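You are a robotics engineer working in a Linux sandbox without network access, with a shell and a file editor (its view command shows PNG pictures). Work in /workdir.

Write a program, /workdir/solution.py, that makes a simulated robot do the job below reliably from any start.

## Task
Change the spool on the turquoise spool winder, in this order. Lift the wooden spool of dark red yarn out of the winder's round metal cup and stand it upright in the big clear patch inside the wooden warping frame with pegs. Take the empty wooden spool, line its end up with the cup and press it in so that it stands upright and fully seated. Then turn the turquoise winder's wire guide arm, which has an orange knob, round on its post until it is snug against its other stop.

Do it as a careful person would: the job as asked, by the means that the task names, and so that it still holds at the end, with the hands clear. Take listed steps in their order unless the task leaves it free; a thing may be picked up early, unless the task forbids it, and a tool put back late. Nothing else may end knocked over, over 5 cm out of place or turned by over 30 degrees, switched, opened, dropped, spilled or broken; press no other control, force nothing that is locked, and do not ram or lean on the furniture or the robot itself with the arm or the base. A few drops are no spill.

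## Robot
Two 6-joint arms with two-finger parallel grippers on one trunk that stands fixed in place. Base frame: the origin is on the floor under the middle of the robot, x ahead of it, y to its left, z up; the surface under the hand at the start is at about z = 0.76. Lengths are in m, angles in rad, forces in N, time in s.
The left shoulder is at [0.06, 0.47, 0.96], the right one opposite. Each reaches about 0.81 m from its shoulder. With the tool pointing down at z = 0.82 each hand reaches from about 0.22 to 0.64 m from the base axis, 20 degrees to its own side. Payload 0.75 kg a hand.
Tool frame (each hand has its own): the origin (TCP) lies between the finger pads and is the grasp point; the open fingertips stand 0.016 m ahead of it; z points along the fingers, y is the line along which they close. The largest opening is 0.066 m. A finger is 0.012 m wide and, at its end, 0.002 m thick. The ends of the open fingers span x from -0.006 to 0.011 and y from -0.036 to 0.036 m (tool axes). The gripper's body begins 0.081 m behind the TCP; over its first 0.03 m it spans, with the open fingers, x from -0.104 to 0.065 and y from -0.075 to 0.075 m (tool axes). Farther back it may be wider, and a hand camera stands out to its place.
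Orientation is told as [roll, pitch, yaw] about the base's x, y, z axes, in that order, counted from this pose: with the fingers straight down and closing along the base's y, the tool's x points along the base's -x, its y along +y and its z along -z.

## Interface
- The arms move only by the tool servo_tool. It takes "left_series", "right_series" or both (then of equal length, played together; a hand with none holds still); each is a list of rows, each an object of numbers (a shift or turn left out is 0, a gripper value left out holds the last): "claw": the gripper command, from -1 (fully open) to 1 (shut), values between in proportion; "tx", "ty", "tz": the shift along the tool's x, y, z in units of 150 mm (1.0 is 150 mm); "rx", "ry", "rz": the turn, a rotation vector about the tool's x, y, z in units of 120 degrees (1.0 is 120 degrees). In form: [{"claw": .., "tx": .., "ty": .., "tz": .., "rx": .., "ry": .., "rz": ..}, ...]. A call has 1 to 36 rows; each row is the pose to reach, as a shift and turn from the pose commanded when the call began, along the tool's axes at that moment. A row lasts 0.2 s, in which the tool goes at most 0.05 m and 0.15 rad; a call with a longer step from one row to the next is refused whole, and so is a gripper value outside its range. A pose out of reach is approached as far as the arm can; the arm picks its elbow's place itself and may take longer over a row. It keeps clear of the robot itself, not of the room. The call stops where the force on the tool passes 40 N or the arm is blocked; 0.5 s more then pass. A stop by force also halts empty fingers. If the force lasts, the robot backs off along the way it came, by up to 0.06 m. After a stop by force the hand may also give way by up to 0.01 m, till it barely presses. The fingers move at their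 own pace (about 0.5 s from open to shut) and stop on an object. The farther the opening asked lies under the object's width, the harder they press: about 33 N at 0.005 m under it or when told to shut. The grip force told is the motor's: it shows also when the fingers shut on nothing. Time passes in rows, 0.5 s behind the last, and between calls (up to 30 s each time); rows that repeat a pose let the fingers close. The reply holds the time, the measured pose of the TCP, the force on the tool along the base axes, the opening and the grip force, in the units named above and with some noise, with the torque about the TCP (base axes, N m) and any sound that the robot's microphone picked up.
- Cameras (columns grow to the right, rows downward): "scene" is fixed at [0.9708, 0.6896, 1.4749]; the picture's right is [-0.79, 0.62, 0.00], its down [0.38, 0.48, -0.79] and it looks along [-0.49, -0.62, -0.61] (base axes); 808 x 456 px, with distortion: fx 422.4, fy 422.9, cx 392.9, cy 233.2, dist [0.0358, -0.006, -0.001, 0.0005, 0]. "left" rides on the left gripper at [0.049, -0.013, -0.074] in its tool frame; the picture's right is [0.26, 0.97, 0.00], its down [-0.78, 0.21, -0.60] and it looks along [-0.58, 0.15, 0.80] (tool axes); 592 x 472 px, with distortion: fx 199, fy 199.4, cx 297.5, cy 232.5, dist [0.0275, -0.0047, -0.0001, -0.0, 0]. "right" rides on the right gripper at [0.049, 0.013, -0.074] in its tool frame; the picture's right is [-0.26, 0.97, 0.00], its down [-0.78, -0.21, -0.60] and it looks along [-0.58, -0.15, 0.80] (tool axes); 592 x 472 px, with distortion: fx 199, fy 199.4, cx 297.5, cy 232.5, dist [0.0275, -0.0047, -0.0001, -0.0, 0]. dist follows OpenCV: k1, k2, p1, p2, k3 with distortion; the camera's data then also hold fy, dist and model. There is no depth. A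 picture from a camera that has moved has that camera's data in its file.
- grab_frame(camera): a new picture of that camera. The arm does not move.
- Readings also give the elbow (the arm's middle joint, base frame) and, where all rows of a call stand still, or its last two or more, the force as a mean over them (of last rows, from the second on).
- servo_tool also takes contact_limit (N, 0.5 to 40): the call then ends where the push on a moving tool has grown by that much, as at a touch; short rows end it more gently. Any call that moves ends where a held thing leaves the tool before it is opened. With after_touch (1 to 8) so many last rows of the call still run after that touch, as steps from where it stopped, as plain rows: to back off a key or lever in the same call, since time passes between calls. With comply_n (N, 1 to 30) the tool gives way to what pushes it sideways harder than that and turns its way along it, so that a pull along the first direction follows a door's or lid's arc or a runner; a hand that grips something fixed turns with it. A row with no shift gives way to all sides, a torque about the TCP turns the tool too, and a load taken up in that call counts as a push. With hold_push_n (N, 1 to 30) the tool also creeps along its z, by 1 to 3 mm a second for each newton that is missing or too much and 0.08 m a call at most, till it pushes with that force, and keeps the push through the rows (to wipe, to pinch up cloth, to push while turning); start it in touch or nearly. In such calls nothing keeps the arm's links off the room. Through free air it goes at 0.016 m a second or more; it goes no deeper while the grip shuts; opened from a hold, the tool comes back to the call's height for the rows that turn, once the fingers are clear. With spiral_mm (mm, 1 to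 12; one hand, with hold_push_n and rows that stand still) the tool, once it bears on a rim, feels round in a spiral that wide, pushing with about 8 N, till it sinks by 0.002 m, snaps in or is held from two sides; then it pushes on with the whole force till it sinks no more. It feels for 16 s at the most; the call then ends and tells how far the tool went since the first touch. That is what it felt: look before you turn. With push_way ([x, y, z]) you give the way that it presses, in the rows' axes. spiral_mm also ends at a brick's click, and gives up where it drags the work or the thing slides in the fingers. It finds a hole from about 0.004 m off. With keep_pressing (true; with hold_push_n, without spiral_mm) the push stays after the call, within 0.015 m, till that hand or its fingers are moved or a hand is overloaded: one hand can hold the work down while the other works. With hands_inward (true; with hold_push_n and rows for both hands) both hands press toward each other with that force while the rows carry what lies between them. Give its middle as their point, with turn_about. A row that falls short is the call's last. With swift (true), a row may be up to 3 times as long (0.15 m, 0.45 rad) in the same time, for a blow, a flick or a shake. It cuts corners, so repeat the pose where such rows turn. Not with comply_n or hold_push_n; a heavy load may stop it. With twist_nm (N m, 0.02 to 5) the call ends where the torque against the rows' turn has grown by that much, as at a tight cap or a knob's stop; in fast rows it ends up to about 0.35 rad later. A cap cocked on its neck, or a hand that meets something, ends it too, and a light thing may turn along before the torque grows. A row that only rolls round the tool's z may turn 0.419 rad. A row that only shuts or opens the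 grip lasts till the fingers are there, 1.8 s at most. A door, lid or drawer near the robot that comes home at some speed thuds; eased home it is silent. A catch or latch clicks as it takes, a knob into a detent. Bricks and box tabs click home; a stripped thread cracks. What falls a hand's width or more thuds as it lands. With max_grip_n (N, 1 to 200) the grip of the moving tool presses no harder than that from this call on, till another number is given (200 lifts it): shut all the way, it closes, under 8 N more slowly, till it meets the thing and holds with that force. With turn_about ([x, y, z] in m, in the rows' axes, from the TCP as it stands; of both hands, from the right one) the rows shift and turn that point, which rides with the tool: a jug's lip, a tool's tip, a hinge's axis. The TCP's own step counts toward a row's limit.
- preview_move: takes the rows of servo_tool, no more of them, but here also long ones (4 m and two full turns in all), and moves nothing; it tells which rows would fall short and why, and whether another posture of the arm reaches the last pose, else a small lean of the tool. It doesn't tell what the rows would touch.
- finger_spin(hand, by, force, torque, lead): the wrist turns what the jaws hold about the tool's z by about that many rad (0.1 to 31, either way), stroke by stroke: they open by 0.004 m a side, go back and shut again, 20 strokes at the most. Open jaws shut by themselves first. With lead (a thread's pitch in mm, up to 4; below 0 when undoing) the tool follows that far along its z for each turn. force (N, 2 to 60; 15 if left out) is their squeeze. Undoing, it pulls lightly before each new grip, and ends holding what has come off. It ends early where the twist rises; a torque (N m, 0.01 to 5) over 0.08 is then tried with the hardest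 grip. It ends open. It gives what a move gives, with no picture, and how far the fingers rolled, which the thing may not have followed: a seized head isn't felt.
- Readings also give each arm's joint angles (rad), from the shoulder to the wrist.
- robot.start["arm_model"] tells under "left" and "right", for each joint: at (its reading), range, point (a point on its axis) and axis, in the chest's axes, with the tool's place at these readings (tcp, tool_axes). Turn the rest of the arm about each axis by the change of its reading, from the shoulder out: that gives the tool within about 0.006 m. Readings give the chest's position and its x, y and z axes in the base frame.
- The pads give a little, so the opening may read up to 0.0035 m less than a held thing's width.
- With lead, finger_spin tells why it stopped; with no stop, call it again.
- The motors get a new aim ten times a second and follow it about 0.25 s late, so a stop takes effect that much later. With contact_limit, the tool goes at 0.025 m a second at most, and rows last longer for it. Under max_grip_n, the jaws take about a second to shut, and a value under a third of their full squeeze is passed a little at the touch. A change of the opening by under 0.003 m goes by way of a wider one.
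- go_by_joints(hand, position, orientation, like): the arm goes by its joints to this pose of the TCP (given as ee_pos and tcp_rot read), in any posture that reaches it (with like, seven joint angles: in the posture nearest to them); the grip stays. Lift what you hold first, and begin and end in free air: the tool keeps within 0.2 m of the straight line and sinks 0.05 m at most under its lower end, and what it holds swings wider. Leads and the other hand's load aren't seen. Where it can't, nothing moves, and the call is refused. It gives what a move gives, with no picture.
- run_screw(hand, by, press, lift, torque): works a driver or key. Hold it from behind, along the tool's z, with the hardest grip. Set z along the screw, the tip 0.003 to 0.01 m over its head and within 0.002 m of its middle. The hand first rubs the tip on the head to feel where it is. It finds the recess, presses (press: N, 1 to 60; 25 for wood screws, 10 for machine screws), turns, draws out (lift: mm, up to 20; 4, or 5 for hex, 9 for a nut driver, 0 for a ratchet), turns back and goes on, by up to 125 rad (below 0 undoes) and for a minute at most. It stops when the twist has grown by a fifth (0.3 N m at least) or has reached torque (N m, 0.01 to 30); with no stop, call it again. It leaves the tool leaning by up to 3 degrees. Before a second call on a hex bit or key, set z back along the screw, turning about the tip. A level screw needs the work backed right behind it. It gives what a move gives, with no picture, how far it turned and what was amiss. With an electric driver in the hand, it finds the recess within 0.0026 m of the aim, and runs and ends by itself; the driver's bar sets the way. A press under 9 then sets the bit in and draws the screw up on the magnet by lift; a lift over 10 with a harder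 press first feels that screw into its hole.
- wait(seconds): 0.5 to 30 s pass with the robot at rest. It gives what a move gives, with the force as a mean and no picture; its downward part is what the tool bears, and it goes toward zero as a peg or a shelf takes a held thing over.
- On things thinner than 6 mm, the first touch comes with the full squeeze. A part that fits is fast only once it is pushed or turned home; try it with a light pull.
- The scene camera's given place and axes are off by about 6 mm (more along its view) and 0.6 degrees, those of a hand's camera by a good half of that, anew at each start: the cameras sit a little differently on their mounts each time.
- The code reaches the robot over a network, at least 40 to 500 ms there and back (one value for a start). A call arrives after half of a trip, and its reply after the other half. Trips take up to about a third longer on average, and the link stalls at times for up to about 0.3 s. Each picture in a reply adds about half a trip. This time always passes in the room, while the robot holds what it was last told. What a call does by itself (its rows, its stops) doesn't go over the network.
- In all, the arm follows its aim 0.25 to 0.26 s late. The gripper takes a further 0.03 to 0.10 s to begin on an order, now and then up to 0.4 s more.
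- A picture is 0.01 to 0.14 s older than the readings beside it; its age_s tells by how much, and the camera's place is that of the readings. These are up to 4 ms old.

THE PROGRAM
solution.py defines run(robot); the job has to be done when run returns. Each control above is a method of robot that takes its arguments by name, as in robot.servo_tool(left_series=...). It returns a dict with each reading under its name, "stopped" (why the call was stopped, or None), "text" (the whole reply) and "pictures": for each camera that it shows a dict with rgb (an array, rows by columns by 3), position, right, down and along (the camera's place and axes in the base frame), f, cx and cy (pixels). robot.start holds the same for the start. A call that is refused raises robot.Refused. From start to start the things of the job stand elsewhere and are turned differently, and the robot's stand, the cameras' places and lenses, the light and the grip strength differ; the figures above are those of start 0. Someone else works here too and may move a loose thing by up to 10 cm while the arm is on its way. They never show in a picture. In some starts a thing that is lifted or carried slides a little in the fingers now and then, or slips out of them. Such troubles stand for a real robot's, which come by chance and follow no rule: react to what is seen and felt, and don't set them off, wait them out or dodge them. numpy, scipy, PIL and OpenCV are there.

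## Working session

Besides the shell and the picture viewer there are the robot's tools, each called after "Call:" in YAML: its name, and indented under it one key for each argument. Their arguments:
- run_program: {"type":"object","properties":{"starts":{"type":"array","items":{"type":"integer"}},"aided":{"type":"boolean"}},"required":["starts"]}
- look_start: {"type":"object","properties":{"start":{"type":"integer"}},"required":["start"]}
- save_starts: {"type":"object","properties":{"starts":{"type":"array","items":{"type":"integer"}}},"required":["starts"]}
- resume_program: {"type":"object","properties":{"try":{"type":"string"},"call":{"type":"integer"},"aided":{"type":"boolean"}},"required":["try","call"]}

Start 0 reads:
clock: 0.0
left_ee_pos: [0.2749, 0.0941, 1.0682]
left_tcp_rot: [0.01, 0.003, 0.0]
left_wrist_force: [0.6, -1.0, -1.0]
left_torque: [-0.02, -0.03, -0.01]
left_grip_width: 0.0661
left_gripper_force: 0.1
left_joint angles: [1.052, 0.269, 0.0, 1.187, 0.0, 1.698, 1.051]
left_elbow: [0.128, 0.351, 1.2331]
right_ee_pos: [0.2631, -0.1221, 1.0942]
right_tcp_rot: [-0.009, 0.004, 0.0]
right_wrist_force: [-0.4, 0.4, 1.0]
right_torque: [0.03, -0.01, -0.01]
right_grip_width: 0.0661
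right_gripper_force: 0.1
right_joint angles: [1.042, 0.168, 0.0, 1.243, 0.0, 1.742, 1.042]
right_elbow: [0.1148, -0.376, 1.2461]
chest position: [0.0001, 0.0001, 0.96]
chest axes: [[1.0, 0.0, 0.0], [0.0, 1.0, 0.0], [0.0, 0.0, 1.0]]
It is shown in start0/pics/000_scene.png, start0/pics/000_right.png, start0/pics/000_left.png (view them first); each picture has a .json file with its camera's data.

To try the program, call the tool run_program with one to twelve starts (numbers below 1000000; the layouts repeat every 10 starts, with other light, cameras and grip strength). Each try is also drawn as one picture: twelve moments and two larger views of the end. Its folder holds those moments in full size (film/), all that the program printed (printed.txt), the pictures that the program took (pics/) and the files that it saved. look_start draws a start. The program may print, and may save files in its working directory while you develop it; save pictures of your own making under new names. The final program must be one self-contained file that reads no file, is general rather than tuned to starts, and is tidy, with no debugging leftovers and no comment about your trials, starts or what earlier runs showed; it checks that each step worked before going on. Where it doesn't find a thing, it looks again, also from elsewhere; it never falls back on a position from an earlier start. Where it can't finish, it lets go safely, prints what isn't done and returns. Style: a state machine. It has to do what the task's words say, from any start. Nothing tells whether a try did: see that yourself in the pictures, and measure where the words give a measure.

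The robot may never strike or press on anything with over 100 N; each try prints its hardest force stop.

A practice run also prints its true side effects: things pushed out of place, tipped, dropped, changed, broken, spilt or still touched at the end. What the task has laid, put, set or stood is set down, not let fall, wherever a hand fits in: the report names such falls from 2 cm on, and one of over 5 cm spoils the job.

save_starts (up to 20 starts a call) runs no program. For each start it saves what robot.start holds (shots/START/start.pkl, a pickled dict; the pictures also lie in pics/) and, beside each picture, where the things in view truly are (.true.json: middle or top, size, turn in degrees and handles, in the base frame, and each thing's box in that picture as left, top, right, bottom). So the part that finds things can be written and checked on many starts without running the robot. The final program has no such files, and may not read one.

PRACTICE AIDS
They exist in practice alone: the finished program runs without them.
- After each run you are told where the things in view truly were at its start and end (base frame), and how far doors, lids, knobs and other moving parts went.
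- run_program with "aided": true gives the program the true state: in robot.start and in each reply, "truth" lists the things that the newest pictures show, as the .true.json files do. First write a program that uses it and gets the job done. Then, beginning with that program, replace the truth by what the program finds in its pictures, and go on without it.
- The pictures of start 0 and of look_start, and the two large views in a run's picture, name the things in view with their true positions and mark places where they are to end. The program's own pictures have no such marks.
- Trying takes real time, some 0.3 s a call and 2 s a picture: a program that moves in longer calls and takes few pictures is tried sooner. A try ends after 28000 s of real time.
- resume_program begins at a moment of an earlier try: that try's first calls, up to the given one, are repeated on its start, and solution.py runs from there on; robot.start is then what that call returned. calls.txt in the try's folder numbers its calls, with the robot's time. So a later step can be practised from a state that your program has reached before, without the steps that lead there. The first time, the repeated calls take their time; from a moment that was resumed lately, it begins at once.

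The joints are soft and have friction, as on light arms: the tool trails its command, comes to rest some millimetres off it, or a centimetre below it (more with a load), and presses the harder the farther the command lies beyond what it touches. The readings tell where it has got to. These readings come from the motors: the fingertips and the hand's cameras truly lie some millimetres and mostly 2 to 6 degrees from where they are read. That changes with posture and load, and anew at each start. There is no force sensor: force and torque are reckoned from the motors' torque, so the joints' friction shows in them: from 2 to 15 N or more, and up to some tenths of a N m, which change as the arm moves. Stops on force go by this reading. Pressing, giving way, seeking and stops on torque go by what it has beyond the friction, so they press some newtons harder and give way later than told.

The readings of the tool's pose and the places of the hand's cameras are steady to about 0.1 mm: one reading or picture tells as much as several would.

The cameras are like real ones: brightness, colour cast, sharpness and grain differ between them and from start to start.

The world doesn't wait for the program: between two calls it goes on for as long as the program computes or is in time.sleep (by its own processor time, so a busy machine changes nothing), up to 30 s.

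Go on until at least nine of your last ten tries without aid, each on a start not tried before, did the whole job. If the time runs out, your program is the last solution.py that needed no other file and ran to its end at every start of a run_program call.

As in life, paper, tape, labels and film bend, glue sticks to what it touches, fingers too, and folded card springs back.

```bash
cd /workdir; ls -laR . | head -50; cat start0/pics/*.json; nproc; python3 -c "import cv2, scipy, numpy; print(cv2.__version__, scipy.__version__, numpy.__version__)"
```

```text
.:
total 16
drwxr-xr-x  4 agent agent 4096 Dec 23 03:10 .
drwxr-xr-x 22 root  root  4096 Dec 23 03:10 ..
drwxr-xr-x  2 agent agent 4096 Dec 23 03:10 pics
drwxr-xr-x  3 agent agent 4096 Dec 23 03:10 start0

./pics:
total 8
drwxr-xr-x 2 agent agent 4096 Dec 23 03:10 .
drwxr-xr-x 4 agent agent 4096 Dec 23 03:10 ..

./start0:
total 12
drwxr-xr-x 3 agent agent 4096 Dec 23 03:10 .
drwxr-xr-x 4 agent agent 4096 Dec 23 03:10 ..
drwxr-xr-x 2 agent agent 4096 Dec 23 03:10 pics

./start0/pics:
total 1296
drwxr-xr-x 2 agent agent   4096 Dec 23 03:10 .
drwxr-xr-x 3 agent agent   4096 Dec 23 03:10 ..
-rw-r--r-- 1 agent agent    273 Jan  1  1970 000_left.json
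-rw-r--r-- 1 agent agent 381180 Jan  1  1970 000_left.png
-rw-r--r-- 1 agent agent    277 Jan  1  1970 000_right.json
-rw-r--r-- 1 agent agent 345699 Jan  1  1970 000_right.png
-rw-r--r-- 1 agent agent    273 Jan  1  1970 000_scene.json
-rw-r--r-- 1 agent agent 571392 Jan  1  1970 000_scene.png
{"position": [0.226, 0.0803, 1.1419], "right": [-0.2558, 0.9667, 0.0105], "down": [0.7783, 0.1994, 0.5954], "along": [0.5735, 0.1605, -0.8034], "f": 199.0, "cx": 297.5, "cy": 232.5, "fy": 199.4, "dist": [0.0275, -0.0047, -0.0001, -0.0, 0], "model": "radial", "age_s": 0.04}{"position": [0.2147, -0.1087, 1.1685], "right": [0.2563, 0.9665, -0.0095], "down": [0.7777, -0.2005, 0.5959], "along": [0.574, -0.1601, -0.8031], "f": 199.0, "cx": 297.5, "cy": 232.5, "fy": 199.4, "dist": [0.0275, -0.0047, -0.0001, -0.0, 0], "model": "radial", "age_s": 0.042}{"position": [0.9708, 0.6896, 1.4749], "right": [-0.7852, 0.6192, 0.0], "down": [0.3786, 0.4801, -0.7913], "along": [-0.49, -0.6213, -0.6114], "f": 422.4, "cx": 392.9, "cy": 233.2, "fy": 422.9, "dist": [0.0358, -0.006, -0.001, 0.0005, 0], "model": "radial", "age_s": 0.022}2
4.12.0 1.16.1 2.3.5
```

View /workdir/start0/pics/000_scene.png

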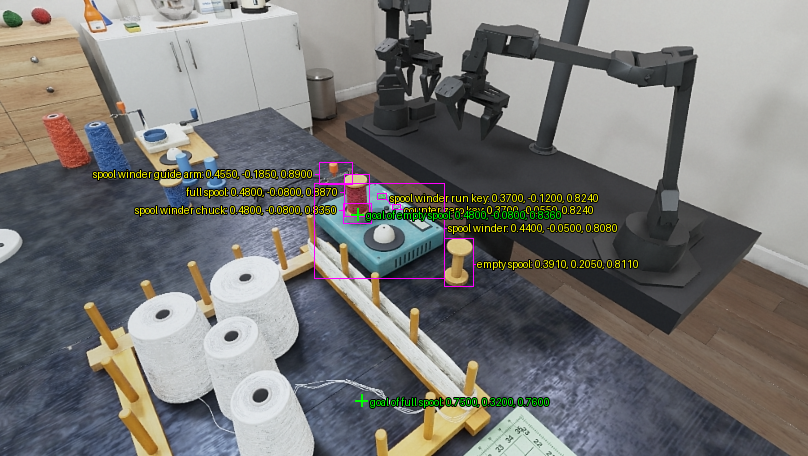

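View /workdir/start0/pics/000_right.png

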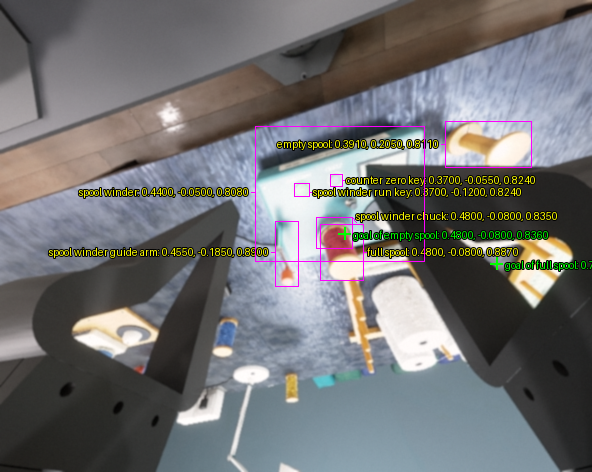

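View /workdir/start0/pics/000_left.png

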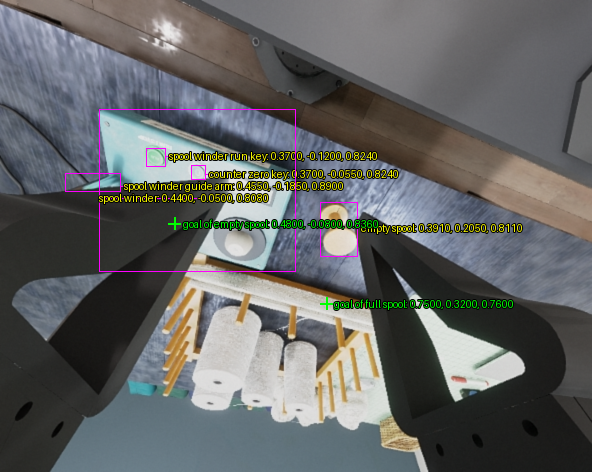

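Call:
save_starts:
  starts: [0,1,2,3,4,5,6,7,8,9,10,11,12,13,14,15,16,17,18,19]

```text
shots/0: start.pkl, pics/000_scene.true.json, pics/000_right.true.json, pics/000_left.true.json
shots/1: start.pkl, pics/000_scene.true.json, pics/000_right.true.json, pics/000_left.true.json
shots/2: start.pkl, pics/000_scene.true.json, pics/000_right.true.json, pics/000_left.true.json
shots/3: start.pkl, pics/000_scene.true.json, pics/000_right.true.json, pics/000_left.true.json
shots/4: start.pkl, pics/000_scene.true.json, pics/000_right.true.json, pics/000_left.true.json
shots/5: start.pkl, pics/000_scene.true.json, pics/000_right.true.json, pics/000_left.true.json
shots/6: start.pkl, pics/000_scene.true.json, pics/000_right.true.json, pics/000_left.true.json
shots/7: start.pkl, pics/000_scene.true.json, pics/000_right.true.json, pics/000_left.true.json
shots/8: start.pkl, pics/000_scene.true.json, pics/000_right.true.json, pics/000_left.true.json
shots/9: start.pkl, pics/000_scene.true.json, pics/000_right.true.json, pics/000_left.true.json
shots/10: start.pkl, pics/000_scene.true.json, pics/000_right.true.json, pics/000_left.true.json
shots/11: start.pkl, pics/000_scene.true.json, pics/000_right.true.json, pics/000_left.true.json
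shots/12: start.pkl, pics/000_scene.true.json, pics/000_right.true.json, pics/000_left.true.json
shots/13: start.pkl, pics/000_scene.true.json, pics/000_right.true.json, pics/000_left.true.json
shots/14: start.pkl, pics/000_scene.true.json, pics/000_right.true.json, pics/000_left.true.json
shots/15: start.pkl, pics/000_scene.true.json, pics/000_right.true.json, pics/000_left.true.json
shots/16: start.pkl, pics/000_scene.true.json, pics/000_right.true.json, pics/000_left.true.json
shots/17: start.pkl, pics/000_scene.true.json, pics/000_right.true.json, pics/000_left.true.json
shots/18: start.pkl, pics/000_scene.true.json, pics/000_right.true.json, pics/000_left.true.json
shots/19: start.pkl, pics/000_scene.true.json, pics/000_right.true.json, pics/000_left.true.json
```

```bash
cd /workdir; ls shots/0 shots/0/pics; cat shots/0/pics/000_scene.true.json; echo; python3 -c "
import pickle
d=pickle.load(open('shots/0/start.pkl','rb'))
for k,v in d.items():
    if k=='pictures':
        for c,p in v.items(): print(c,{a:(b if a!='rgb' else b.shape) for a,b in p.items()})
    else: print(k,repr(v))
"
```

```text
shots/0:
pics
start.pkl

shots/0/pics:
000_left.json
000_left.png
000_left.true.json
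000_right.json
000_right.png
000_right.true.json
000_scene.json
000_scene.png
000_scene.true.json
{"time_s": 0.0, "things": [{"name": "full spool", "centre": [0.48, -0.08, 0.887], "size": [0.058, 0.058, 0.103], "yaw": -90.0, "tilt": 0, "foot_top_z": [0.836, 0.939], "box": [344, 174, 369, 216]}, {"name": "space inside the warping board", "top": [0.75, 0.32, 0.76], "size": [0.17, 0.14], "yaw": -90.0}, {"name": "empty spool", "centre": [0.391, 0.205, 0.811], "size": [0.058, 0.058, 0.103], "yaw": -180.0, "tilt": 0, "foot_top_z": [0.76, 0.863], "box": [444, 238, 473, 286]}, {"name": "spool winder chuck", "top": [0.48, -0.08, 0.836], "size": [0.062, 0.062], "yaw": -90.0}, {"name": "spool winder guide arm", "centre": [0.455, -0.185, 0.89], "handles": [[0.48, -0.185, 0.927]], "moves": "turns", "axis": [0.0, 0.0, 1.0], "pivot": [0.43, -0.185, 0.822], "now": 0.0, "shut_open": [0.0, 75.0], "box": [319, 162, 352, 184]}, {"name": "spool winder run key", "centre": [0.37, -0.12, 0.824], "handles": [[0.37, -0.12, 0.825]], "moves": "slides", "axis": [0.0, 0.0, -1.0], "now": -0.0, "shut_open": [0.0, 0.002], "box": [377, 193, 386, 199]}, {"name": "counter zero key", "centre": [0.37, -0.055, 0.824], "handles": [[0.37, -0.055, 0.825]], "moves": "slides", "axis": [0.0, 0.0, -1.0], "now": -0.0, "shut_open": [0.0, 0.002], "box": [392, 204, 400, 209]}, {"name": "spool winder chuck", "centre": [0.48, -0.08, 0.835], "moves": "turns", "axis": [0.0, 0.0, 1.0], "pivot": [0.48, -0.08, 0.836], "now": -0.0, "shut_open": [0.0, 360.0], "box": [343, 203, 371, 223]}, {"name": "spool winder", "centre": [0.44, -0.05, 0.808], "size": [0.3, 0.22, 0.096], "yaw": -90.0, "tilt": 0, "foot_top_z": [0.76, 0.856], "box": [314, 183, 444, 278]}]}
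stopped None
text 'clock: 0.0\nleft_ee_pos: [0.2749, 0.0941, 1.0682]\nleft_tcp_rot: [0.01, 0.003, 0.0]\nleft_wrist_force: [0.6, -1.0, -1.0]\nleft_torque: [-0.02, -0.03, -0.01]\nleft_grip_width: 0.0661\nleft_gripper_force: 0.1\nleft_joint angles: [1.052, 0.269, 0.0, 1.187, 0.0, 1.698, 1.051]\nleft_elbow: [0.128, 0.351, 1.2331]\nright_ee_pos: [0.2631, -0.1221, 1.0942]\nright_tcp_rot: [-0.009, 0.004, 0.0]\nright_wrist_force: [-0.4, 0.4, 1.0]\nright_torque: [0.03, -0.01, -0.01]\nright_grip_width: 0.0661\nright_gripper_force: 0.1\nright_joint angles: [1.042, 0.168, 0.0, 1.243, 0.0, 1.742, 1.042]\nright_elbow: [0.1148, -0.376, 1.2461]\nchest position: [0.0001, 0.0001, 0.96]\nchest axes: [[1.0, 0.0, 0.0], [0.0, 1.0, 0.0], [0.0, 0.0, 1.0]]'
clock 0.0
left_ee_pos [0.2749, 0.0941, 1.0682]
left_tcp_rot [0.01, 0.003, 0.0]
left_wrist_force [0.6, -1.0, -1.0]
left_torque [-0.02, -0.03, -0.01]
left_grip_width 0.0661
left_gripper_force 0.1
left_joint angles [1.052, 0.269, 0.0, 1.187, 0.0, 1.698, 1.051]
left_elbow [0.128, 0.351, 1.2331]
right_ee_pos [0.2631, -0.1221, 1.0942]
right_tcp_rot [-0.009, 0.004, 0.0]
right_wrist_force [-0.4, 0.4, 1.0]
right_torque [0.03, -0.01, -0.01]
right_grip_width 0.0661
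right_gripper_force 0.1
right_joint angles [1.042, 0.168, 0.0, 1.243, 0.0, 1.742, 1.042]
right_elbow [0.1148, -0.376, 1.2461]
chest position [0.0001, 0.0001, 0.96]
chest axes [[1.0, 0.0, 0.0], [0.0, 1.0, 0.0], [0.0, 0.0, 1.0]]
scene {'position': array([0.9708, 0.6896, 1.4749]), 'right': array([-0.7852,  0.6192,  0.    ]), 'down': array([ 0.3786,  0.4801, -0.7913]), 'along': array([-0.49  , -0.6213, -0.6114]), 'f': 422.4, 'cx': 392.9, 'cy': 233.2, 'fy': 422.9, 'dist': array([ 0.0358, -0.006 , -0.001 ,  0.0005,  0.    ]), 'model': 'radial', 'age_s': 0.022, 'rgb': (456, 808, 3)}
right {'position': array([ 0.2147, -0.1087,  1.1685]), 'right': array([ 0.2563,  0.9665, -0.0095]), 'down': array([ 0.7777, -0.2005,  0.5959]), 'along': array([ 0.574 , -0.1601, -0.8031]), 'f': 199.0, 'cx': 297.5, 'cy': 232.5, 'fy': 199.4, 'dist': array([ 0.0275, -0.0047, -0.0001, -0.    ,  0.    ]), 'model': 'radial', 'age_s': 0.042, 'rgb': (472, 592, 3)}
left {'position': array([0.226 , 0.0803, 1.1419]), 'right': array([-0.2558,  0.9667,  0.0105]), 'down': array([0.7783, 0.1994, 0.5954]), 'along': array([ 0.5735,  0.1605, -0.8034]), 'f': 199.0, 'cx': 297.5, 'cy': 232.5, 'fy': 199.4, 'dist': array([ 0.0275, -0.0047, -0.0001, -0.    ,  0.    ]), 'model': 'radial', 'age_s': 0.04, 'rgb': (472, 592, 3)}
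arm_model {'left': {'at': [1.05226, 0.2693, 0.0, 1.18613, -0.0007, 1.69751, 1.05104], 'range': [[-3.05433, 3.05433], [-1.81514, 1.22173], [0.0, 0.0], [0.03491, 3.10669], [-3.05433, 3.05433], [-1.8326, 2.19911], [-3.05433, 3.05433]], 'point': [[0.06, 0.47, -0.048], [0.06, 0.47, 0.0], [0.06, 0.47, 0.0], [0.128, 0.3508, 0.2734], [0.2265, 0.1783, 0.2964], [0.2757, 0.092, 0.3079], [0.2752, 0.0931, 0.2032]], 'axis': [[0.0, 0.0, -1.0], [0.8685, 0.4957, 0.0], [0.0, 0.0, 0.0], [0.8685, 0.4957, 0.0], [-0.4924, 0.8627, -0.1152], [0.8685, 0.4957, 0.0007], [0.005, -0.0102, 0.9999]], 'slides': [False, False, False, False, False, False, False], 'tcp': [0.2748, 0.094, 0.1082], 'tool_axes': [[-1.0, 0.0003, 0.0042], [0.0003, 0.9999, 0.0102], [-0.0042, 0.0102, -0.9999]]}, 'right': {'at': [1.04231, 0.1672, 0.0, 1.24267, -0.00087, 1.74097, 1.04196], 'range': [[-3.05433, 3.05433], [-1.81514, 1.22173], [0.0, 0.0], [0.03491, 3.10669], [-3.05433, 3.05433], [-1.8326, 2.19911], [-3.05433, 3.05433]], 'point': [[0.06, -0.47, -0.0481], [0.06, -0.47, 0.0], [0.06, -0.47, 0.0], [0.1148, -0.3762, 0.2859], [0.2143, -0.2057, 0.318], [0.2641, -0.1204, 0.334], [0.2636, -0.1213, 0.2292]], 'axis': [[0.0, 0.0, 1.0], [-0.8636, 0.5042, 0.0], [0.0, 0.0, 0.0], [-0.8636, 0.5042, 0.0], [0.4976, 0.8525, 0.1602], [-0.8635, 0.5043, -0.0008], [-0.004, -0.0084, -1.0]], 'slides': [False, False, False, False, False, False, False], 'tcp': [0.2633, -0.1221, 0.1342], 'tool_axes': [[-1.0, 0.0005, 0.0032], [0.0005, 1.0, -0.0084], [-0.0032, -0.0084, -1.0]]}}
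```

```bash
cd /workdir; python3 -c "
import json,pickle
import numpy as np
for s in range(20):
    d=pickle.load(open(f'shots/{s}/start.pkl','rb'))
    p=d['pictures']['scene']
    print('---',s,p['position'],p['along'],p['f'],p['rgb'].shape,d['left_ee_pos'],d['right_ee_pos'],d['chest position'], d['pictures']['left']['f'],d['pictures']['left']['rgb'].shape)
    t=json.load(open(f'shots/{s}/pics/000_scene.true.json'))
    if s<12:
      for th in t['things']:
        if 'key' in th['name']: continue
        print('  ',{k:v for k,v in th.items() if k not in ('box','tilt','moves')})
"
python3 -c "
from PIL import Image
for k in range(3):
    im=Image.new('RGB',(1616,912))
    for i in range(4):
        s=k*4+i
        im.paste(Image.open(f'/workdir/shots/{s}/pics/000_scene.png').resize((808,456)),((i%2)*808,(i//2)*456))
    im.save(f'/tmp/m{k}.png')
"
```

```text
--- 0 [0.9708 0.6896 1.4749] [-0.49   -0.6213 -0.6114] 422.4 (456, 808, 3) [0.2749, 0.0941, 1.0682] [0.2631, -0.1221, 1.0942] [0.0001, 0.0001, 0.96] 199.0 (472, 592, 3)
   {'name': 'full spool', 'centre': [0.48, -0.08, 0.887], 'size': [0.058, 0.058, 0.103], 'yaw': -90.0, 'foot_top_z': [0.836, 0.939]}
   {'name': 'space inside the warping board', 'top': [0.75, 0.32, 0.76], 'size': [0.17, 0.14], 'yaw': -90.0}
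   {'name': 'empty spool', 'centre': [0.391, 0.205, 0.811], 'size': [0.058, 0.058, 0.103], 'yaw': -180.0, 'foot_top_z': [0.76, 0.863]}
   {'name': 'spool winder chuck', 'top': [0.48, -0.08, 0.836], 'size': [0.062, 0.062], 'yaw': -90.0}
   {'name': 'spool winder guide arm', 'centre': [0.455, -0.185, 0.89], 'handles': [[0.48, -0.185, 0.927]], 'axis': [0.0, 0.0, 1.0], 'pivot': [0.43, -0.185, 0.822], 'now': 0.0, 'shut_open': [0.0, 75.0]}
   {'name': 'spool winder chuck', 'centre': [0.48, -0.08, 0.835], 'axis': [0.0, 0.0, 1.0], 'pivot': [0.48, -0.08, 0.836], 'now': -0.0, 'shut_open': [0.0, 360.0]}
   {'name': 'spool winder', 'centre': [0.44, -0.05, 0.808], 'size': [0.3, 0.22, 0.096], 'yaw': -90.0, 'foot_top_z': [0.76, 0.856]}
--- 1 [1.017  0.897  1.7616] [-0.4479 -0.6147 -0.6492] 614.5 (456, 808, 3) [0.2667, 0.1151, 1.068] [0.2661, -0.1159, 1.0681] [0.0001, -0.0001, 0.96] 199.0 (472, 592, 3)
   {'name': 'full spool', 'centre': [0.43, -0.08, 0.887], 'size': [0.058, 0.058, 0.103], 'yaw': -90.0, 'foot_top_z': [0.836, 0.939]}
   {'name': 'space inside the warping board', 'top': [0.7, 0.32, 0.76], 'size': [0.17, 0.14], 'yaw': -90.0}
   {'name': 'empty spool', 'centre': [0.319, 0.22, 0.811], 'size': [0.058, 0.058, 0.103], 'yaw': -79.0, 'foot_top_z': [0.76, 0.863]}
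   {'name': 'spool winder chuck', 'top': [0.43, -0.08, 0.836], 'size': [0.062, 0.062], 'yaw': -90.0}
   {'name': 'spool winder guide arm', 'centre': [0.405, -0.185, 0.89], 'handles': [[0.43, -0.185, 0.927]], 'axis': [0.0, 0.0, 1.0], 'pivot': [0.38, -0.185, 0.822], 'now': 0.0, 'shut_open': [0.0, 75.0]}
   {'name': 'spool winder chuck', 'centre': [0.43, -0.08, 0.835], 'axis': [0.0, 0.0, 1.0], 'pivot': [0.43, -0.08, 0.836], 'now': -0.0, 'shut_open': [0.0, 360.0]}
   {'name': 'spool winder', 'centre': [0.39, -0.05, 0.808], 'size': [0.3, 0.22, 0.096], 'yaw': -90.0, 'foot_top_z': [0.76, 0.856]}
   {'name': 'taut yarn hank', 'centre': [0.576, 0.2, 0.813], 'size': [0.55, 0.046, 0.046], 'yaw': -90.0, 'foot_top_z': [0.79, 0.836]}
   {'name': 'spool winder cord', 'centre': [0.429, -0.358, 0.769], 'corners': [[0.541, -0.421, 0.78], [0.47, -0.201, 0.78], [0.356, -0.368, 0.766], [0.376, -0.428, 0.765]], 'top_z': 0.78}
--- 2 [1.0719 0.7525 1.8489] [-0.4918 -0.5015 -0.7118] 569.8 (456, 808, 3) [0.2774, 0.0843, 1.0676] [0.3204, -0.152, 1.068] [0.0, 0.0, 0.96] 199.0 (472, 592, 3)
   {'name': 'full spool', 'centre': [0.43, -0.08, 0.887], 'size': [0.058, 0.058, 0.103], 'yaw': -90.0, 'foot_top_z': [0.836, 0.939]}
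   {'name': 'space inside the warping board', 'top': [0.7, 0.32, 0.76], 'size': [0.17, 0.14], 'yaw': -90.0}
   {'name': 'empty spool', 'centre': [0.319, 0.213, 0.811], 'size': [0.058, 0.058, 0.103], 'yaw': 25.0, 'foot_top_z': [0.76, 0.863]}
   {'name': 'spool winder chuck', 'top': [0.43, -0.08, 0.836], 'size': [0.062, 0.062], 'yaw': -90.0}
   {'name': 'spool winder guide arm', 'centre': [0.405, -0.185, 0.89], 'handles': [[0.43, -0.185, 0.927]], 'axis': [0.0, 0.0, 1.0], 'pivot': [0.38, -0.185, 0.822], 'now': 0.0, 'shut_open': [0.0, 75.0]}
   {'name': 'spool winder chuck', 'centre': [0.43, -0.08, 0.835], 'axis': [0.0, 0.0, 1.0], 'pivot': [0.43, -0.08, 0.836], 'now': -0.0, 'shut_open': [0.0, 360.0]}
   {'name': 'spool winder', 'centre': [0.39, -0.05, 0.808], 'size': [0.3, 0.22, 0.096], 'yaw': -90.0, 'foot_top_z': [0.76, 0.856]}
   {'name': 'spool winder cord', 'centre': [0.429, -0.358, 0.769], 'corners': [[0.541, -0.421, 0.78], [0.47, -0.201, 0.78], [0.356, -0.368, 0.766], [0.376, -0.428, 0.765]], 'top_z': 0.78}
   {'name': 'taut yarn hank', 'centre': [0.576, 0.2, 0.813], 'size': [0.55, 0.046, 0.046], 'yaw': -90.0, 'foot_top_z': [0.79, 0.836]}
--- 3 [0.7967 0.7846 1.9663] [-0.2536 -0.5439 -0.7999] 556.0 (456, 808, 3) [0.2682, 0.1111, 1.0906] [0.2652, -0.1172, 1.068] [-0.0, 0.0, 0.96] 199.0 (472, 592, 3)
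   {'name': 'full spool', 'centre': [0.43, -0.08, 0.887], 'size': [0.058, 0.058, 0.103], 'yaw': -90.0, 'foot_top_z': [0.836, 0.939]}
   {'name': 'space inside the warping board', 'top': [0.7, 0.32, 0.76], 'size': [0.17, 0.14], 'yaw': -90.0}
   {'name': 'empty spool', 'centre': [0.385, 0.16, 0.811], 'size': [0.058, 0.058, 0.103], 'yaw': 101.0, 'foot_top_z': [0.76, 0.863]}
   {'name': 'spool winder chuck', 'top': [0.43, -0.08, 0.836], 'size': [0.062, 0.062], 'yaw': -90.0}
   {'name': 'spool winder guide arm', 'centre': [0.405, -0.185, 0.89], 'handles': [[0.43, -0.185, 0.927]], 'axis': [0.0, 0.0, 1.0], 'pivot': [0.38, -0.185, 0.822], 'now': 0.0, 'shut_open': [0.0, 75.0]}
   {'name': 'spool winder chuck', 'centre': [0.43, -0.08, 0.835], 'axis': [0.0, 0.0, 1.0], 'pivot': [0.43, -0.08, 0.836], 'now': -0.0, 'shut_open': [0.0, 360.0]}
   {'name': 'spool winder', 'centre': [0.39, -0.05, 0.808], 'size': [0.3, 0.22, 0.096], 'yaw': -90.0, 'foot_top_z': [0.76, 0.856]}
   {'name': 'spool winder cord', 'centre': [0.429, -0.358, 0.769], 'corners': [[0.541, -0.421, 0.78], [0.47, -0.201, 0.78], [0.356, -0.368, 0.766], [0.376, -0.428, 0.765]], 'top_z': 0.78}
   {'name': 'taut yarn hank', 'centre': [0.576, 0.2, 0.813], 'size': [0.55, 0.046, 0.046], 'yaw': -90.0, 'foot_top_z': [0.79, 0.836]}
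--- 4 [ 0.4367 -0.5999  1.5334] [-0.0794  0.7406 -0.6673] 614.5 (456, 808, 3) [0.3211, 0.1503, 1.0677] [0.2652, -0.1178, 1.0684] [-0.0001, -0.0001, 0.96] 199.0 (472, 592, 3)
   {'name': 'full spool', 'centre': [0.43, -0.08, 0.887], 'size': [0.058, 0.058, 0.103], 'yaw': -90.0, 'foot_top_z': [0.836, 0.939]}
   {'name': 'space inside the warping board', 'top': [0.7, 0.32, 0.76], 'size': [0.17, 0.14], 'yaw': -90.0}
   {'name': 'empty spool', 'centre': [0.39, 0.313, 0.811], 'size': [0.058, 0.058, 0.103], 'yaw': 140.0, 'foot_top_z': [0.76, 0.863]}
   {'name': 'spool winder chuck', 'top': [0.43, -0.08, 0.836], 'size': [0.062, 0.062], 'yaw': -90.0}
   {'name': 'spool winder guide arm', 'centre': [0.405, -0.185, 0.89], 'handles': [[0.43, -0.185, 0.927]], 'axis': [0.0, 0.0, 1.0], 'pivot': [0.38, -0.185, 0.822], 'now': 0.0, 'shut_open': [0.0, 75.0]}
   {'name': 'spool winder chuck', 'centre': [0.43, -0.08, 0.835], 'axis': [0.0, 0.0, 1.0], 'pivot': [0.43, -0.08, 0.836], 'now': -0.0, 'shut_open': [0.0, 360.0]}
   {'name': 'spool winder', 'centre': [0.39, -0.05, 0.808], 'size': [0.3, 0.22, 0.096], 'yaw': -90.0, 'foot_top_z': [0.76, 0.856]}
   {'name': 'taut yarn hank', 'centre': [0.576, 0.2, 0.813], 'size': [0.55, 0.046, 0.046], 'yaw': -90.0, 'foot_top_z': [0.79, 0.836]}
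   {'name': 'spool winder cord', 'centre': [0.429, -0.358, 0.769], 'corners': [[0.541, -0.421, 0.78], [0.47, -0.201, 0.78], [0.356, -0.368, 0.766], [0.376, -0.428, 0.765]], 'top_z': 0.78}
--- 5 [ 1.0054 -1.2558  1.7043] [-0.4008  0.7697 -0.4969] 614.5 (456, 808, 3) [0.3154, 0.1625, 1.1029] [0.3492, -0.6913, 1.056] [0.0, -0.0, 0.96] 199.0 (472, 592, 3)
   {'name': 'full spool', 'centre': [0.48, -0.03, 0.887], 'size': [0.058, 0.058, 0.103], 'yaw': -90.0, 'foot_top_z': [0.836, 0.939]}
   {'name': 'space inside the warping board', 'top': [0.75, 0.37, 0.76], 'size': [0.17, 0.14], 'yaw': -90.0}
   {'name': 'empty spool', 'centre': [0.506, 0.367, 0.811], 'size': [0.058, 0.058, 0.103], 'yaw': -13.0, 'foot_top_z': [0.76, 0.863]}
   {'name': 'spool winder chuck', 'top': [0.48, -0.03, 0.836], 'size': [0.062, 0.062], 'yaw': -90.0}
   {'name': 'spool winder guide arm', 'centre': [0.455, -0.135, 0.89], 'handles': [[0.48, -0.135, 0.927]], 'axis': [0.0, 0.0, 1.0], 'pivot': [0.43, -0.135, 0.822], 'now': 0.0, 'shut_open': [0.0, 75.0]}
   {'name': 'spool winder chuck', 'centre': [0.48, -0.03, 0.835], 'axis': [0.0, 0.0, 1.0], 'pivot': [0.48, -0.03, 0.836], 'now': -0.0, 'shut_open': [0.0, 360.0]}
   {'name': 'spool winder', 'centre': [0.44, 0.0, 0.808], 'size': [0.3, 0.22, 0.096], 'yaw': -90.0, 'foot_top_z': [0.76, 0.856]}
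   {'name': 'taut yarn hank', 'centre': [0.626, 0.25, 0.813], 'size': [0.55, 0.046, 0.046], 'yaw': -90.0, 'foot_top_z': [0.79, 0.836]}
   {'name': 'ball winder crank', 'centre': [0.61, -0.97, 0.823], 'handles': [[0.595, -0.97, 0.838]], 'axis': [0.0, 0.0, -1.0], 'pivot': [0.645, -0.97, 0.802], 'now': 0.0, 'shut_open': [0.0, 360.0]}
--- 6 [1.0682 0.5229 1.5384] [-0.5956 -0.4504 -0.6651] 424.2 (456, 808, 3) [0.2682, 0.1117, 1.0963] [0.3048, -0.1807, 1.0684] [0.0002, 0.0001, 0.96] 199.0 (472, 592, 3)
   {'name': 'full spool', 'centre': [0.48, -0.08, 0.887], 'size': [0.058, 0.058, 0.103], 'yaw': -90.0, 'foot_top_z': [0.836, 0.939]}
   {'name': 'space inside the warping board', 'top': [0.75, 0.32, 0.76], 'size': [0.17, 0.14], 'yaw': -90.0}
   {'name': 'empty spool', 'centre': [0.428, 0.179, 0.811], 'size': [0.058, 0.058, 0.103], 'yaw': -137.0, 'foot_top_z': [0.76, 0.863]}
   {'name': 'spool winder chuck', 'top': [0.48, -0.08, 0.836], 'size': [0.062, 0.062], 'yaw': -90.0}
   {'name': 'spool winder guide arm', 'centre': [0.455, -0.185, 0.89], 'handles': [[0.48, -0.185, 0.927]], 'axis': [0.0, 0.0, 1.0], 'pivot': [0.43, -0.185, 0.822], 'now': 0.0, 'shut_open': [0.0, 75.0]}
   {'name': 'spool winder chuck', 'centre': [0.48, -0.08, 0.835], 'axis': [0.0, 0.0, 1.0], 'pivot': [0.48, -0.08, 0.836], 'now': -0.0, 'shut_open': [0.0, 360.0]}
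   {'name': 'spool winder', 'centre': [0.44, -0.05, 0.808], 'size': [0.3, 0.22, 0.096], 'yaw': -90.0, 'foot_top_z': [0.76, 0.856]}
   {'name': 'spool winder cord', 'centre': [0.479, -0.358, 0.769], 'corners': [[0.591, -0.421, 0.78], [0.52, -0.201, 0.78], [0.406, -0.368, 0.766], [0.426, -0.428, 0.765]], 'top_z': 0.78}
--- 7 [0.9994 0.5264 1.4936] [-0.591  -0.5002 -0.6329] 427.8 (456, 808, 3) [0.2798, 0.0779, 1.1044] [0.3168, -0.1581, 1.068] [-0.0001, 0.0001, 0.96] 199.0 (472, 592, 3)
   {'name': 'full spool', 'centre': [0.43, -0.13, 0.887], 'size': [0.058, 0.058, 0.103], 'yaw': -90.0, 'foot_top_z': [0.836, 0.939]}
   {'name': 'space inside the warping board', 'top': [0.7, 0.27, 0.76], 'size': [0.17, 0.14], 'yaw': -90.0}
   {'name': 'empty spool', 'centre': [0.387, 0.219, 0.811], 'size': [0.058, 0.058, 0.103], 'yaw': -34.0, 'foot_top_z': [0.76, 0.863]}
   {'name': 'spool winder chuck', 'top': [0.43, -0.13, 0.836], 'size': [0.062, 0.062], 'yaw': -90.0}
   {'name': 'spool winder guide arm', 'centre': [0.405, -0.235, 0.89], 'handles': [[0.43, -0.235, 0.927]], 'axis': [0.0, 0.0, 1.0], 'pivot': [0.38, -0.235, 0.822], 'now': 0.0, 'shut_open': [0.0, 75.0]}
   {'name': 'spool winder chuck', 'centre': [0.43, -0.13, 0.835], 'axis': [0.0, 0.0, 1.0], 'pivot': [0.43, -0.13, 0.836], 'now': -0.0, 'shut_open': [0.0, 360.0]}
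   {'name': 'spool winder', 'centre': [0.39, -0.1, 0.808], 'size': [0.3, 0.22, 0.096], 'yaw': -90.0, 'foot_top_z': [0.76, 0.856]}
   {'name': 'spool winder cord', 'centre': [0.429, -0.408, 0.769], 'corners': [[0.541, -0.471, 0.78], [0.47, -0.251, 0.78], [0.356, -0.418, 0.766], [0.376, -0.478, 0.765]], 'top_z': 0.78}
   {'name': 'taut yarn hank', 'centre': [0.576, 0.15, 0.813], 'size': [0.55, 0.046, 0.046], 'yaw': -90.0, 'foot_top_z': [0.79, 0.836]}
--- 8 [ 0.587  -0.6853  1.4198] [-0.2373  0.7938 -0.56  ] 614.5 (456, 808, 3) [0.2751, 0.0939, 1.0677] [0.3013, -0.1864, 1.128] [-0.0, 0.0002, 0.96] 199.0 (472, 592, 3)
   {'name': 'full spool', 'centre': [0.43, -0.13, 0.887], 'size': [0.058, 0.058, 0.103], 'yaw': -90.0, 'foot_top_z': [0.836, 0.939]}
   {'name': 'space inside the warping board', 'top': [0.7, 0.27, 0.76], 'size': [0.17, 0.14], 'yaw': -90.0}
   {'name': 'empty spool', 'centre': [0.374, 0.156, 0.811], 'size': [0.058, 0.058, 0.103], 'yaw': 177.0, 'foot_top_z': [0.76, 0.863]}
   {'name': 'spool winder chuck', 'top': [0.43, -0.13, 0.836], 'size': [0.062, 0.062], 'yaw': -90.0}
   {'name': 'spool winder guide arm', 'centre': [0.405, -0.235, 0.89], 'handles': [[0.43, -0.235, 0.927]], 'axis': [0.0, 0.0, 1.0], 'pivot': [0.38, -0.235, 0.822], 'now': 0.0, 'shut_open': [0.0, 75.0]}
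   {'name': 'spool winder chuck', 'centre': [0.43, -0.13, 0.835], 'axis': [0.0, 0.0, 1.0], 'pivot': [0.43, -0.13, 0.836], 'now': -0.0, 'shut_open': [0.0, 360.0]}
   {'name': 'spool winder', 'centre': [0.39, -0.1, 0.808], 'size': [0.3, 0.22, 0.096], 'yaw': -90.0, 'foot_top_z': [0.76, 0.856]}
   {'name': 'taut yarn hank', 'centre': [0.576, 0.15, 0.813], 'size': [0.55, 0.046, 0.046], 'yaw': -90.0, 'foot_top_z': [0.79, 0.836]}
   {'name': 'spool winder cord', 'centre': [0.429, -0.408, 0.769], 'corners': [[0.541, -0.471, 0.78], [0.47, -0.251, 0.78], [0.356, -0.418, 0.766], [0.376, -0.478, 0.765]], 'top_z': 0.78}
--- 9 [1.0589 0.4614 1.5744] [-0.6155 -0.3483 -0.707 ] 431.1 (456, 808, 3) [0.3085, 0.175, 1.1132] [0.2762, -0.0895, 1.0684] [0.0, -0.0001, 0.96] 199.0 (472, 592, 3)
   {'name': 'full spool', 'centre': [0.43, -0.03, 0.887], 'size': [0.058, 0.058, 0.103], 'yaw': -90.0, 'foot_top_z': [0.836, 0.939]}
   {'name': 'space inside the warping board', 'top': [0.7, 0.37, 0.76], 'size': [0.17, 0.14], 'yaw': -90.0}
   {'name': 'empty spool', 'centre': [0.289, 0.23, 0.811], 'size': [0.058, 0.058, 0.103], 'yaw': 59.0, 'foot_top_z': [0.76, 0.863]}
   {'name': 'spool winder chuck', 'top': [0.43, -0.03, 0.836], 'size': [0.062, 0.062], 'yaw': -90.0}
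   {'name': 'spool winder guide arm', 'centre': [0.405, -0.135, 0.89], 'handles': [[0.43, -0.135, 0.927]], 'axis': [0.0, 0.0, 1.0], 'pivot': [0.38, -0.135, 0.822], 'now': 0.0, 'shut_open': [0.0, 75.0]}
   {'name': 'spool winder chuck', 'centre': [0.43, -0.03, 0.835], 'axis': [0.0, 0.0, 1.0], 'pivot': [0.43, -0.03, 0.836], 'now': -0.0, 'shut_open': [0.0, 360.0]}
   {'name': 'spool winder', 'centre': [0.39, 0.0, 0.808], 'size': [0.3, 0.22, 0.096], 'yaw': -90.0, 'foot_top_z': [0.76, 0.856]}
   {'name': 'spool winder cord', 'centre': [0.429, -0.308, 0.769], 'corners': [[0.541, -0.371, 0.78], [0.47, -0.151, 0.78], [0.356, -0.318, 0.766], [0.376, -0.378, 0.765]], 'top_z': 0.78}
   {'name': 'taut yarn hank', 'centre': [0.576, 0.25, 0.813], 'size': [0.55, 0.046, 0.046], 'yaw': -90.0, 'foot_top_z': [0.79, 0.836]}
--- 10 [0.7901 1.0447 1.7468] [-0.2084 -0.7393 -0.6403] 588.4 (456, 808, 3) [0.2706, 0.1059, 1.0684] [0.3111, -0.1696, 1.0902] [-0.0001, -0.0001, 0.96] 199.0 (472, 592, 3)
   {'name': 'full spool', 'centre': [0.48, -0.08, 0.887], 'size': [0.058, 0.058, 0.103], 'yaw': -90.0, 'foot_top_z': [0.836, 0.939]}
   {'name': 'space inside the warping board', 'top': [0.75, 0.32, 0.76], 'size': [0.17, 0.14], 'yaw': -90.0}
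   {'name': 'empty spool', 'centre': [0.391, 0.205, 0.811], 'size': [0.058, 0.058, 0.103], 'yaw': -180.0, 'foot_top_z': [0.76, 0.863]}
   {'name': 'spool winder chuck', 'top': [0.48, -0.08, 0.836], 'size': [0.062, 0.062], 'yaw': -90.0}
   {'name': 'spool winder guide arm', 'centre': [0.455, -0.185, 0.89], 'handles': [[0.48, -0.185, 0.927]], 'axis': [0.0, 0.0, 1.0], 'pivot': [0.43, -0.185, 0.822], 'now': 0.0, 'shut_open': [0.0, 75.0]}
   {'name': 'spool winder chuck', 'centre': [0.48, -0.08, 0.835], 'axis': [0.0, 0.0, 1.0], 'pivot': [0.48, -0.08, 0.836], 'now': -0.0, 'shut_open': [0.0, 360.0]}
   {'name': 'spool winder', 'centre': [0.44, -0.05, 0.808], 'size': [0.3, 0.22, 0.096], 'yaw': -90.0, 'foot_top_z': [0.76, 0.856]}
   {'name': 'spool winder cord', 'centre': [0.479, -0.358, 0.769], 'corners': [[0.591, -0.421, 0.78], [0.52, -0.201, 0.78], [0.406, -0.368, 0.766], [0.426, -0.428, 0.765]], 'top_z': 0.78}
--- 11 [ 0.1893 -0.7501  1.8415] [ 0.1742  0.6808 -0.7114] 614.5 (456, 808, 3) [0.2647, 0.1194, 1.1134] [0.319, -0.7264, 1.0543] [0.0001, -0.0003, 0.96] 199.0 (472, 592, 3)
   {'name': 'full spool', 'centre': [0.43, -0.08, 0.887], 'size': [0.058, 0.058, 0.103], 'yaw': -90.0, 'foot_top_z': [0.836, 0.939]}
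   {'name': 'space inside the warping board', 'top': [0.7, 0.32, 0.76], 'size': [0.17, 0.14], 'yaw': -90.0}
   {'name': 'empty spool', 'centre': [0.319, 0.22, 0.811], 'size': [0.058, 0.058, 0.103], 'yaw': -79.0, 'foot_top_z': [0.76, 0.863]}
   {'name': 'spool winder chuck', 'top': [0.43, -0.08, 0.836], 'size': [0.062, 0.062], 'yaw': -90.0}
   {'name': 'spool winder guide arm', 'centre': [0.405, -0.185, 0.89], 'handles': [[0.43, -0.185, 0.927]], 'axis': [0.0, 0.0, 1.0], 'pivot': [0.38, -0.185, 0.822], 'now': 0.0, 'shut_open': [0.0, 75.0]}
   {'name': 'spool winder chuck', 'centre': [0.43, -0.08, 0.835], 'axis': [0.0, 0.0, 1.0], 'pivot': [0.43, -0.08, 0.836], 'now': -0.0, 'shut_open': [0.0, 360.0]}
   {'name': 'spool winder', 'centre': [0.39, -0.05, 0.808], 'size': [0.3, 0.22, 0.096], 'yaw': -90.0, 'foot_top_z': [0.76, 0.856]}
   {'name': 'ball winder core', 'centre': [0.64, -0.58, 0.807], 'size': [0.058, 0.058, 0.095], 'yaw': -90.0, 'foot_top_z': [0.76, 0.855]}
   {'name': 'taut yarn hank', 'centre': [0.576, 0.2, 0.813], 'size': [0.55, 0.046, 0.046], 'yaw': -90.0, 'foot_top_z': [0.79, 0.836]}
   {'name': 'ball winder crank', 'centre': [0.56, -1.02, 0.823], 'handles': [[0.545, -1.02, 0.838]], 'axis': [0.0, 0.0, -1.0], 'pivot': [0.595, -1.02, 0.802], 'now': 0.0, 'shut_open': [0.0, 360.0]}
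--- 12 [1.0362 0.6001 1.45  ] [-0.6198 -0.5243 -0.584 ] 441.3 (456, 808, 3) [0.2661, 0.1154, 1.1074] [0.3136, -0.1655, 1.0691] [0.0, 0.0001, 0.96] 199.0 (472, 592, 3)
--- 13 [0.3551 1.2599 2.1461] [ 0.0584 -0.7012 -0.7106] 614.5 (456, 808, 3) [0.2779, 0.083, 1.0679] [0.2616, -0.1252, 1.1236] [0.0, 0.0, 0.9599] 199.0 (472, 592, 3)
--- 14 [ 0.9709 -0.8232  1.6351] [-0.4503  0.7072 -0.5451] 614.5 (456, 808, 3) [0.2665, 0.1148, 1.1197] [0.2607, -0.1276, 1.1241] [0.0, -0.0001, 0.9602] 199.0 (472, 592, 3)
--- 15 [ 0.6403 -0.423   1.6725] [-0.2244  0.5544 -0.8014] 614.5 (456, 808, 3) [0.3203, 0.1521, 1.0684] [0.2694, -0.108, 1.0684] [0.0001, -0.0002, 0.96] 199.0 (472, 592, 3)
--- 16 [ 0.2687 -0.9563  1.6791] [ 0.1419  0.8132 -0.5644] 614.5 (456, 808, 3) [0.2776, 0.0833, 1.068] [0.3166, -0.7284, 1.0569] [0.0, 0.0002, 0.96] 199.0 (472, 592, 3)
--- 17 [1.0607 0.1622 1.6132] [-0.6429 -0.1473 -0.7517] 415.6 (456, 808, 3) [0.2697, 0.1073, 1.0681] [0.3461, -0.235, 1.0686] [-0.0001, -0.0001, 0.9599] 199.0 (472, 592, 3)
--- 18 [0.8844 0.5984 1.5184] [-0.4665 -0.5829 -0.6653] 407.9 (456, 808, 3) [0.2858, 0.0516, 1.0669] [0.3414, -0.2418, 1.0691] [-0.0001, -0.0002, 0.96] 199.0 (472, 592, 3)
--- 19 [0.9244 0.7762 1.4232] [-0.5043 -0.6555 -0.5621] 428.1 (456, 808, 3) [0.2669, 0.1138, 1.0682] [0.275, -0.0929, 1.068] [-0.0, 0.0002, 0.96] 199.0 (472, 592, 3)
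```

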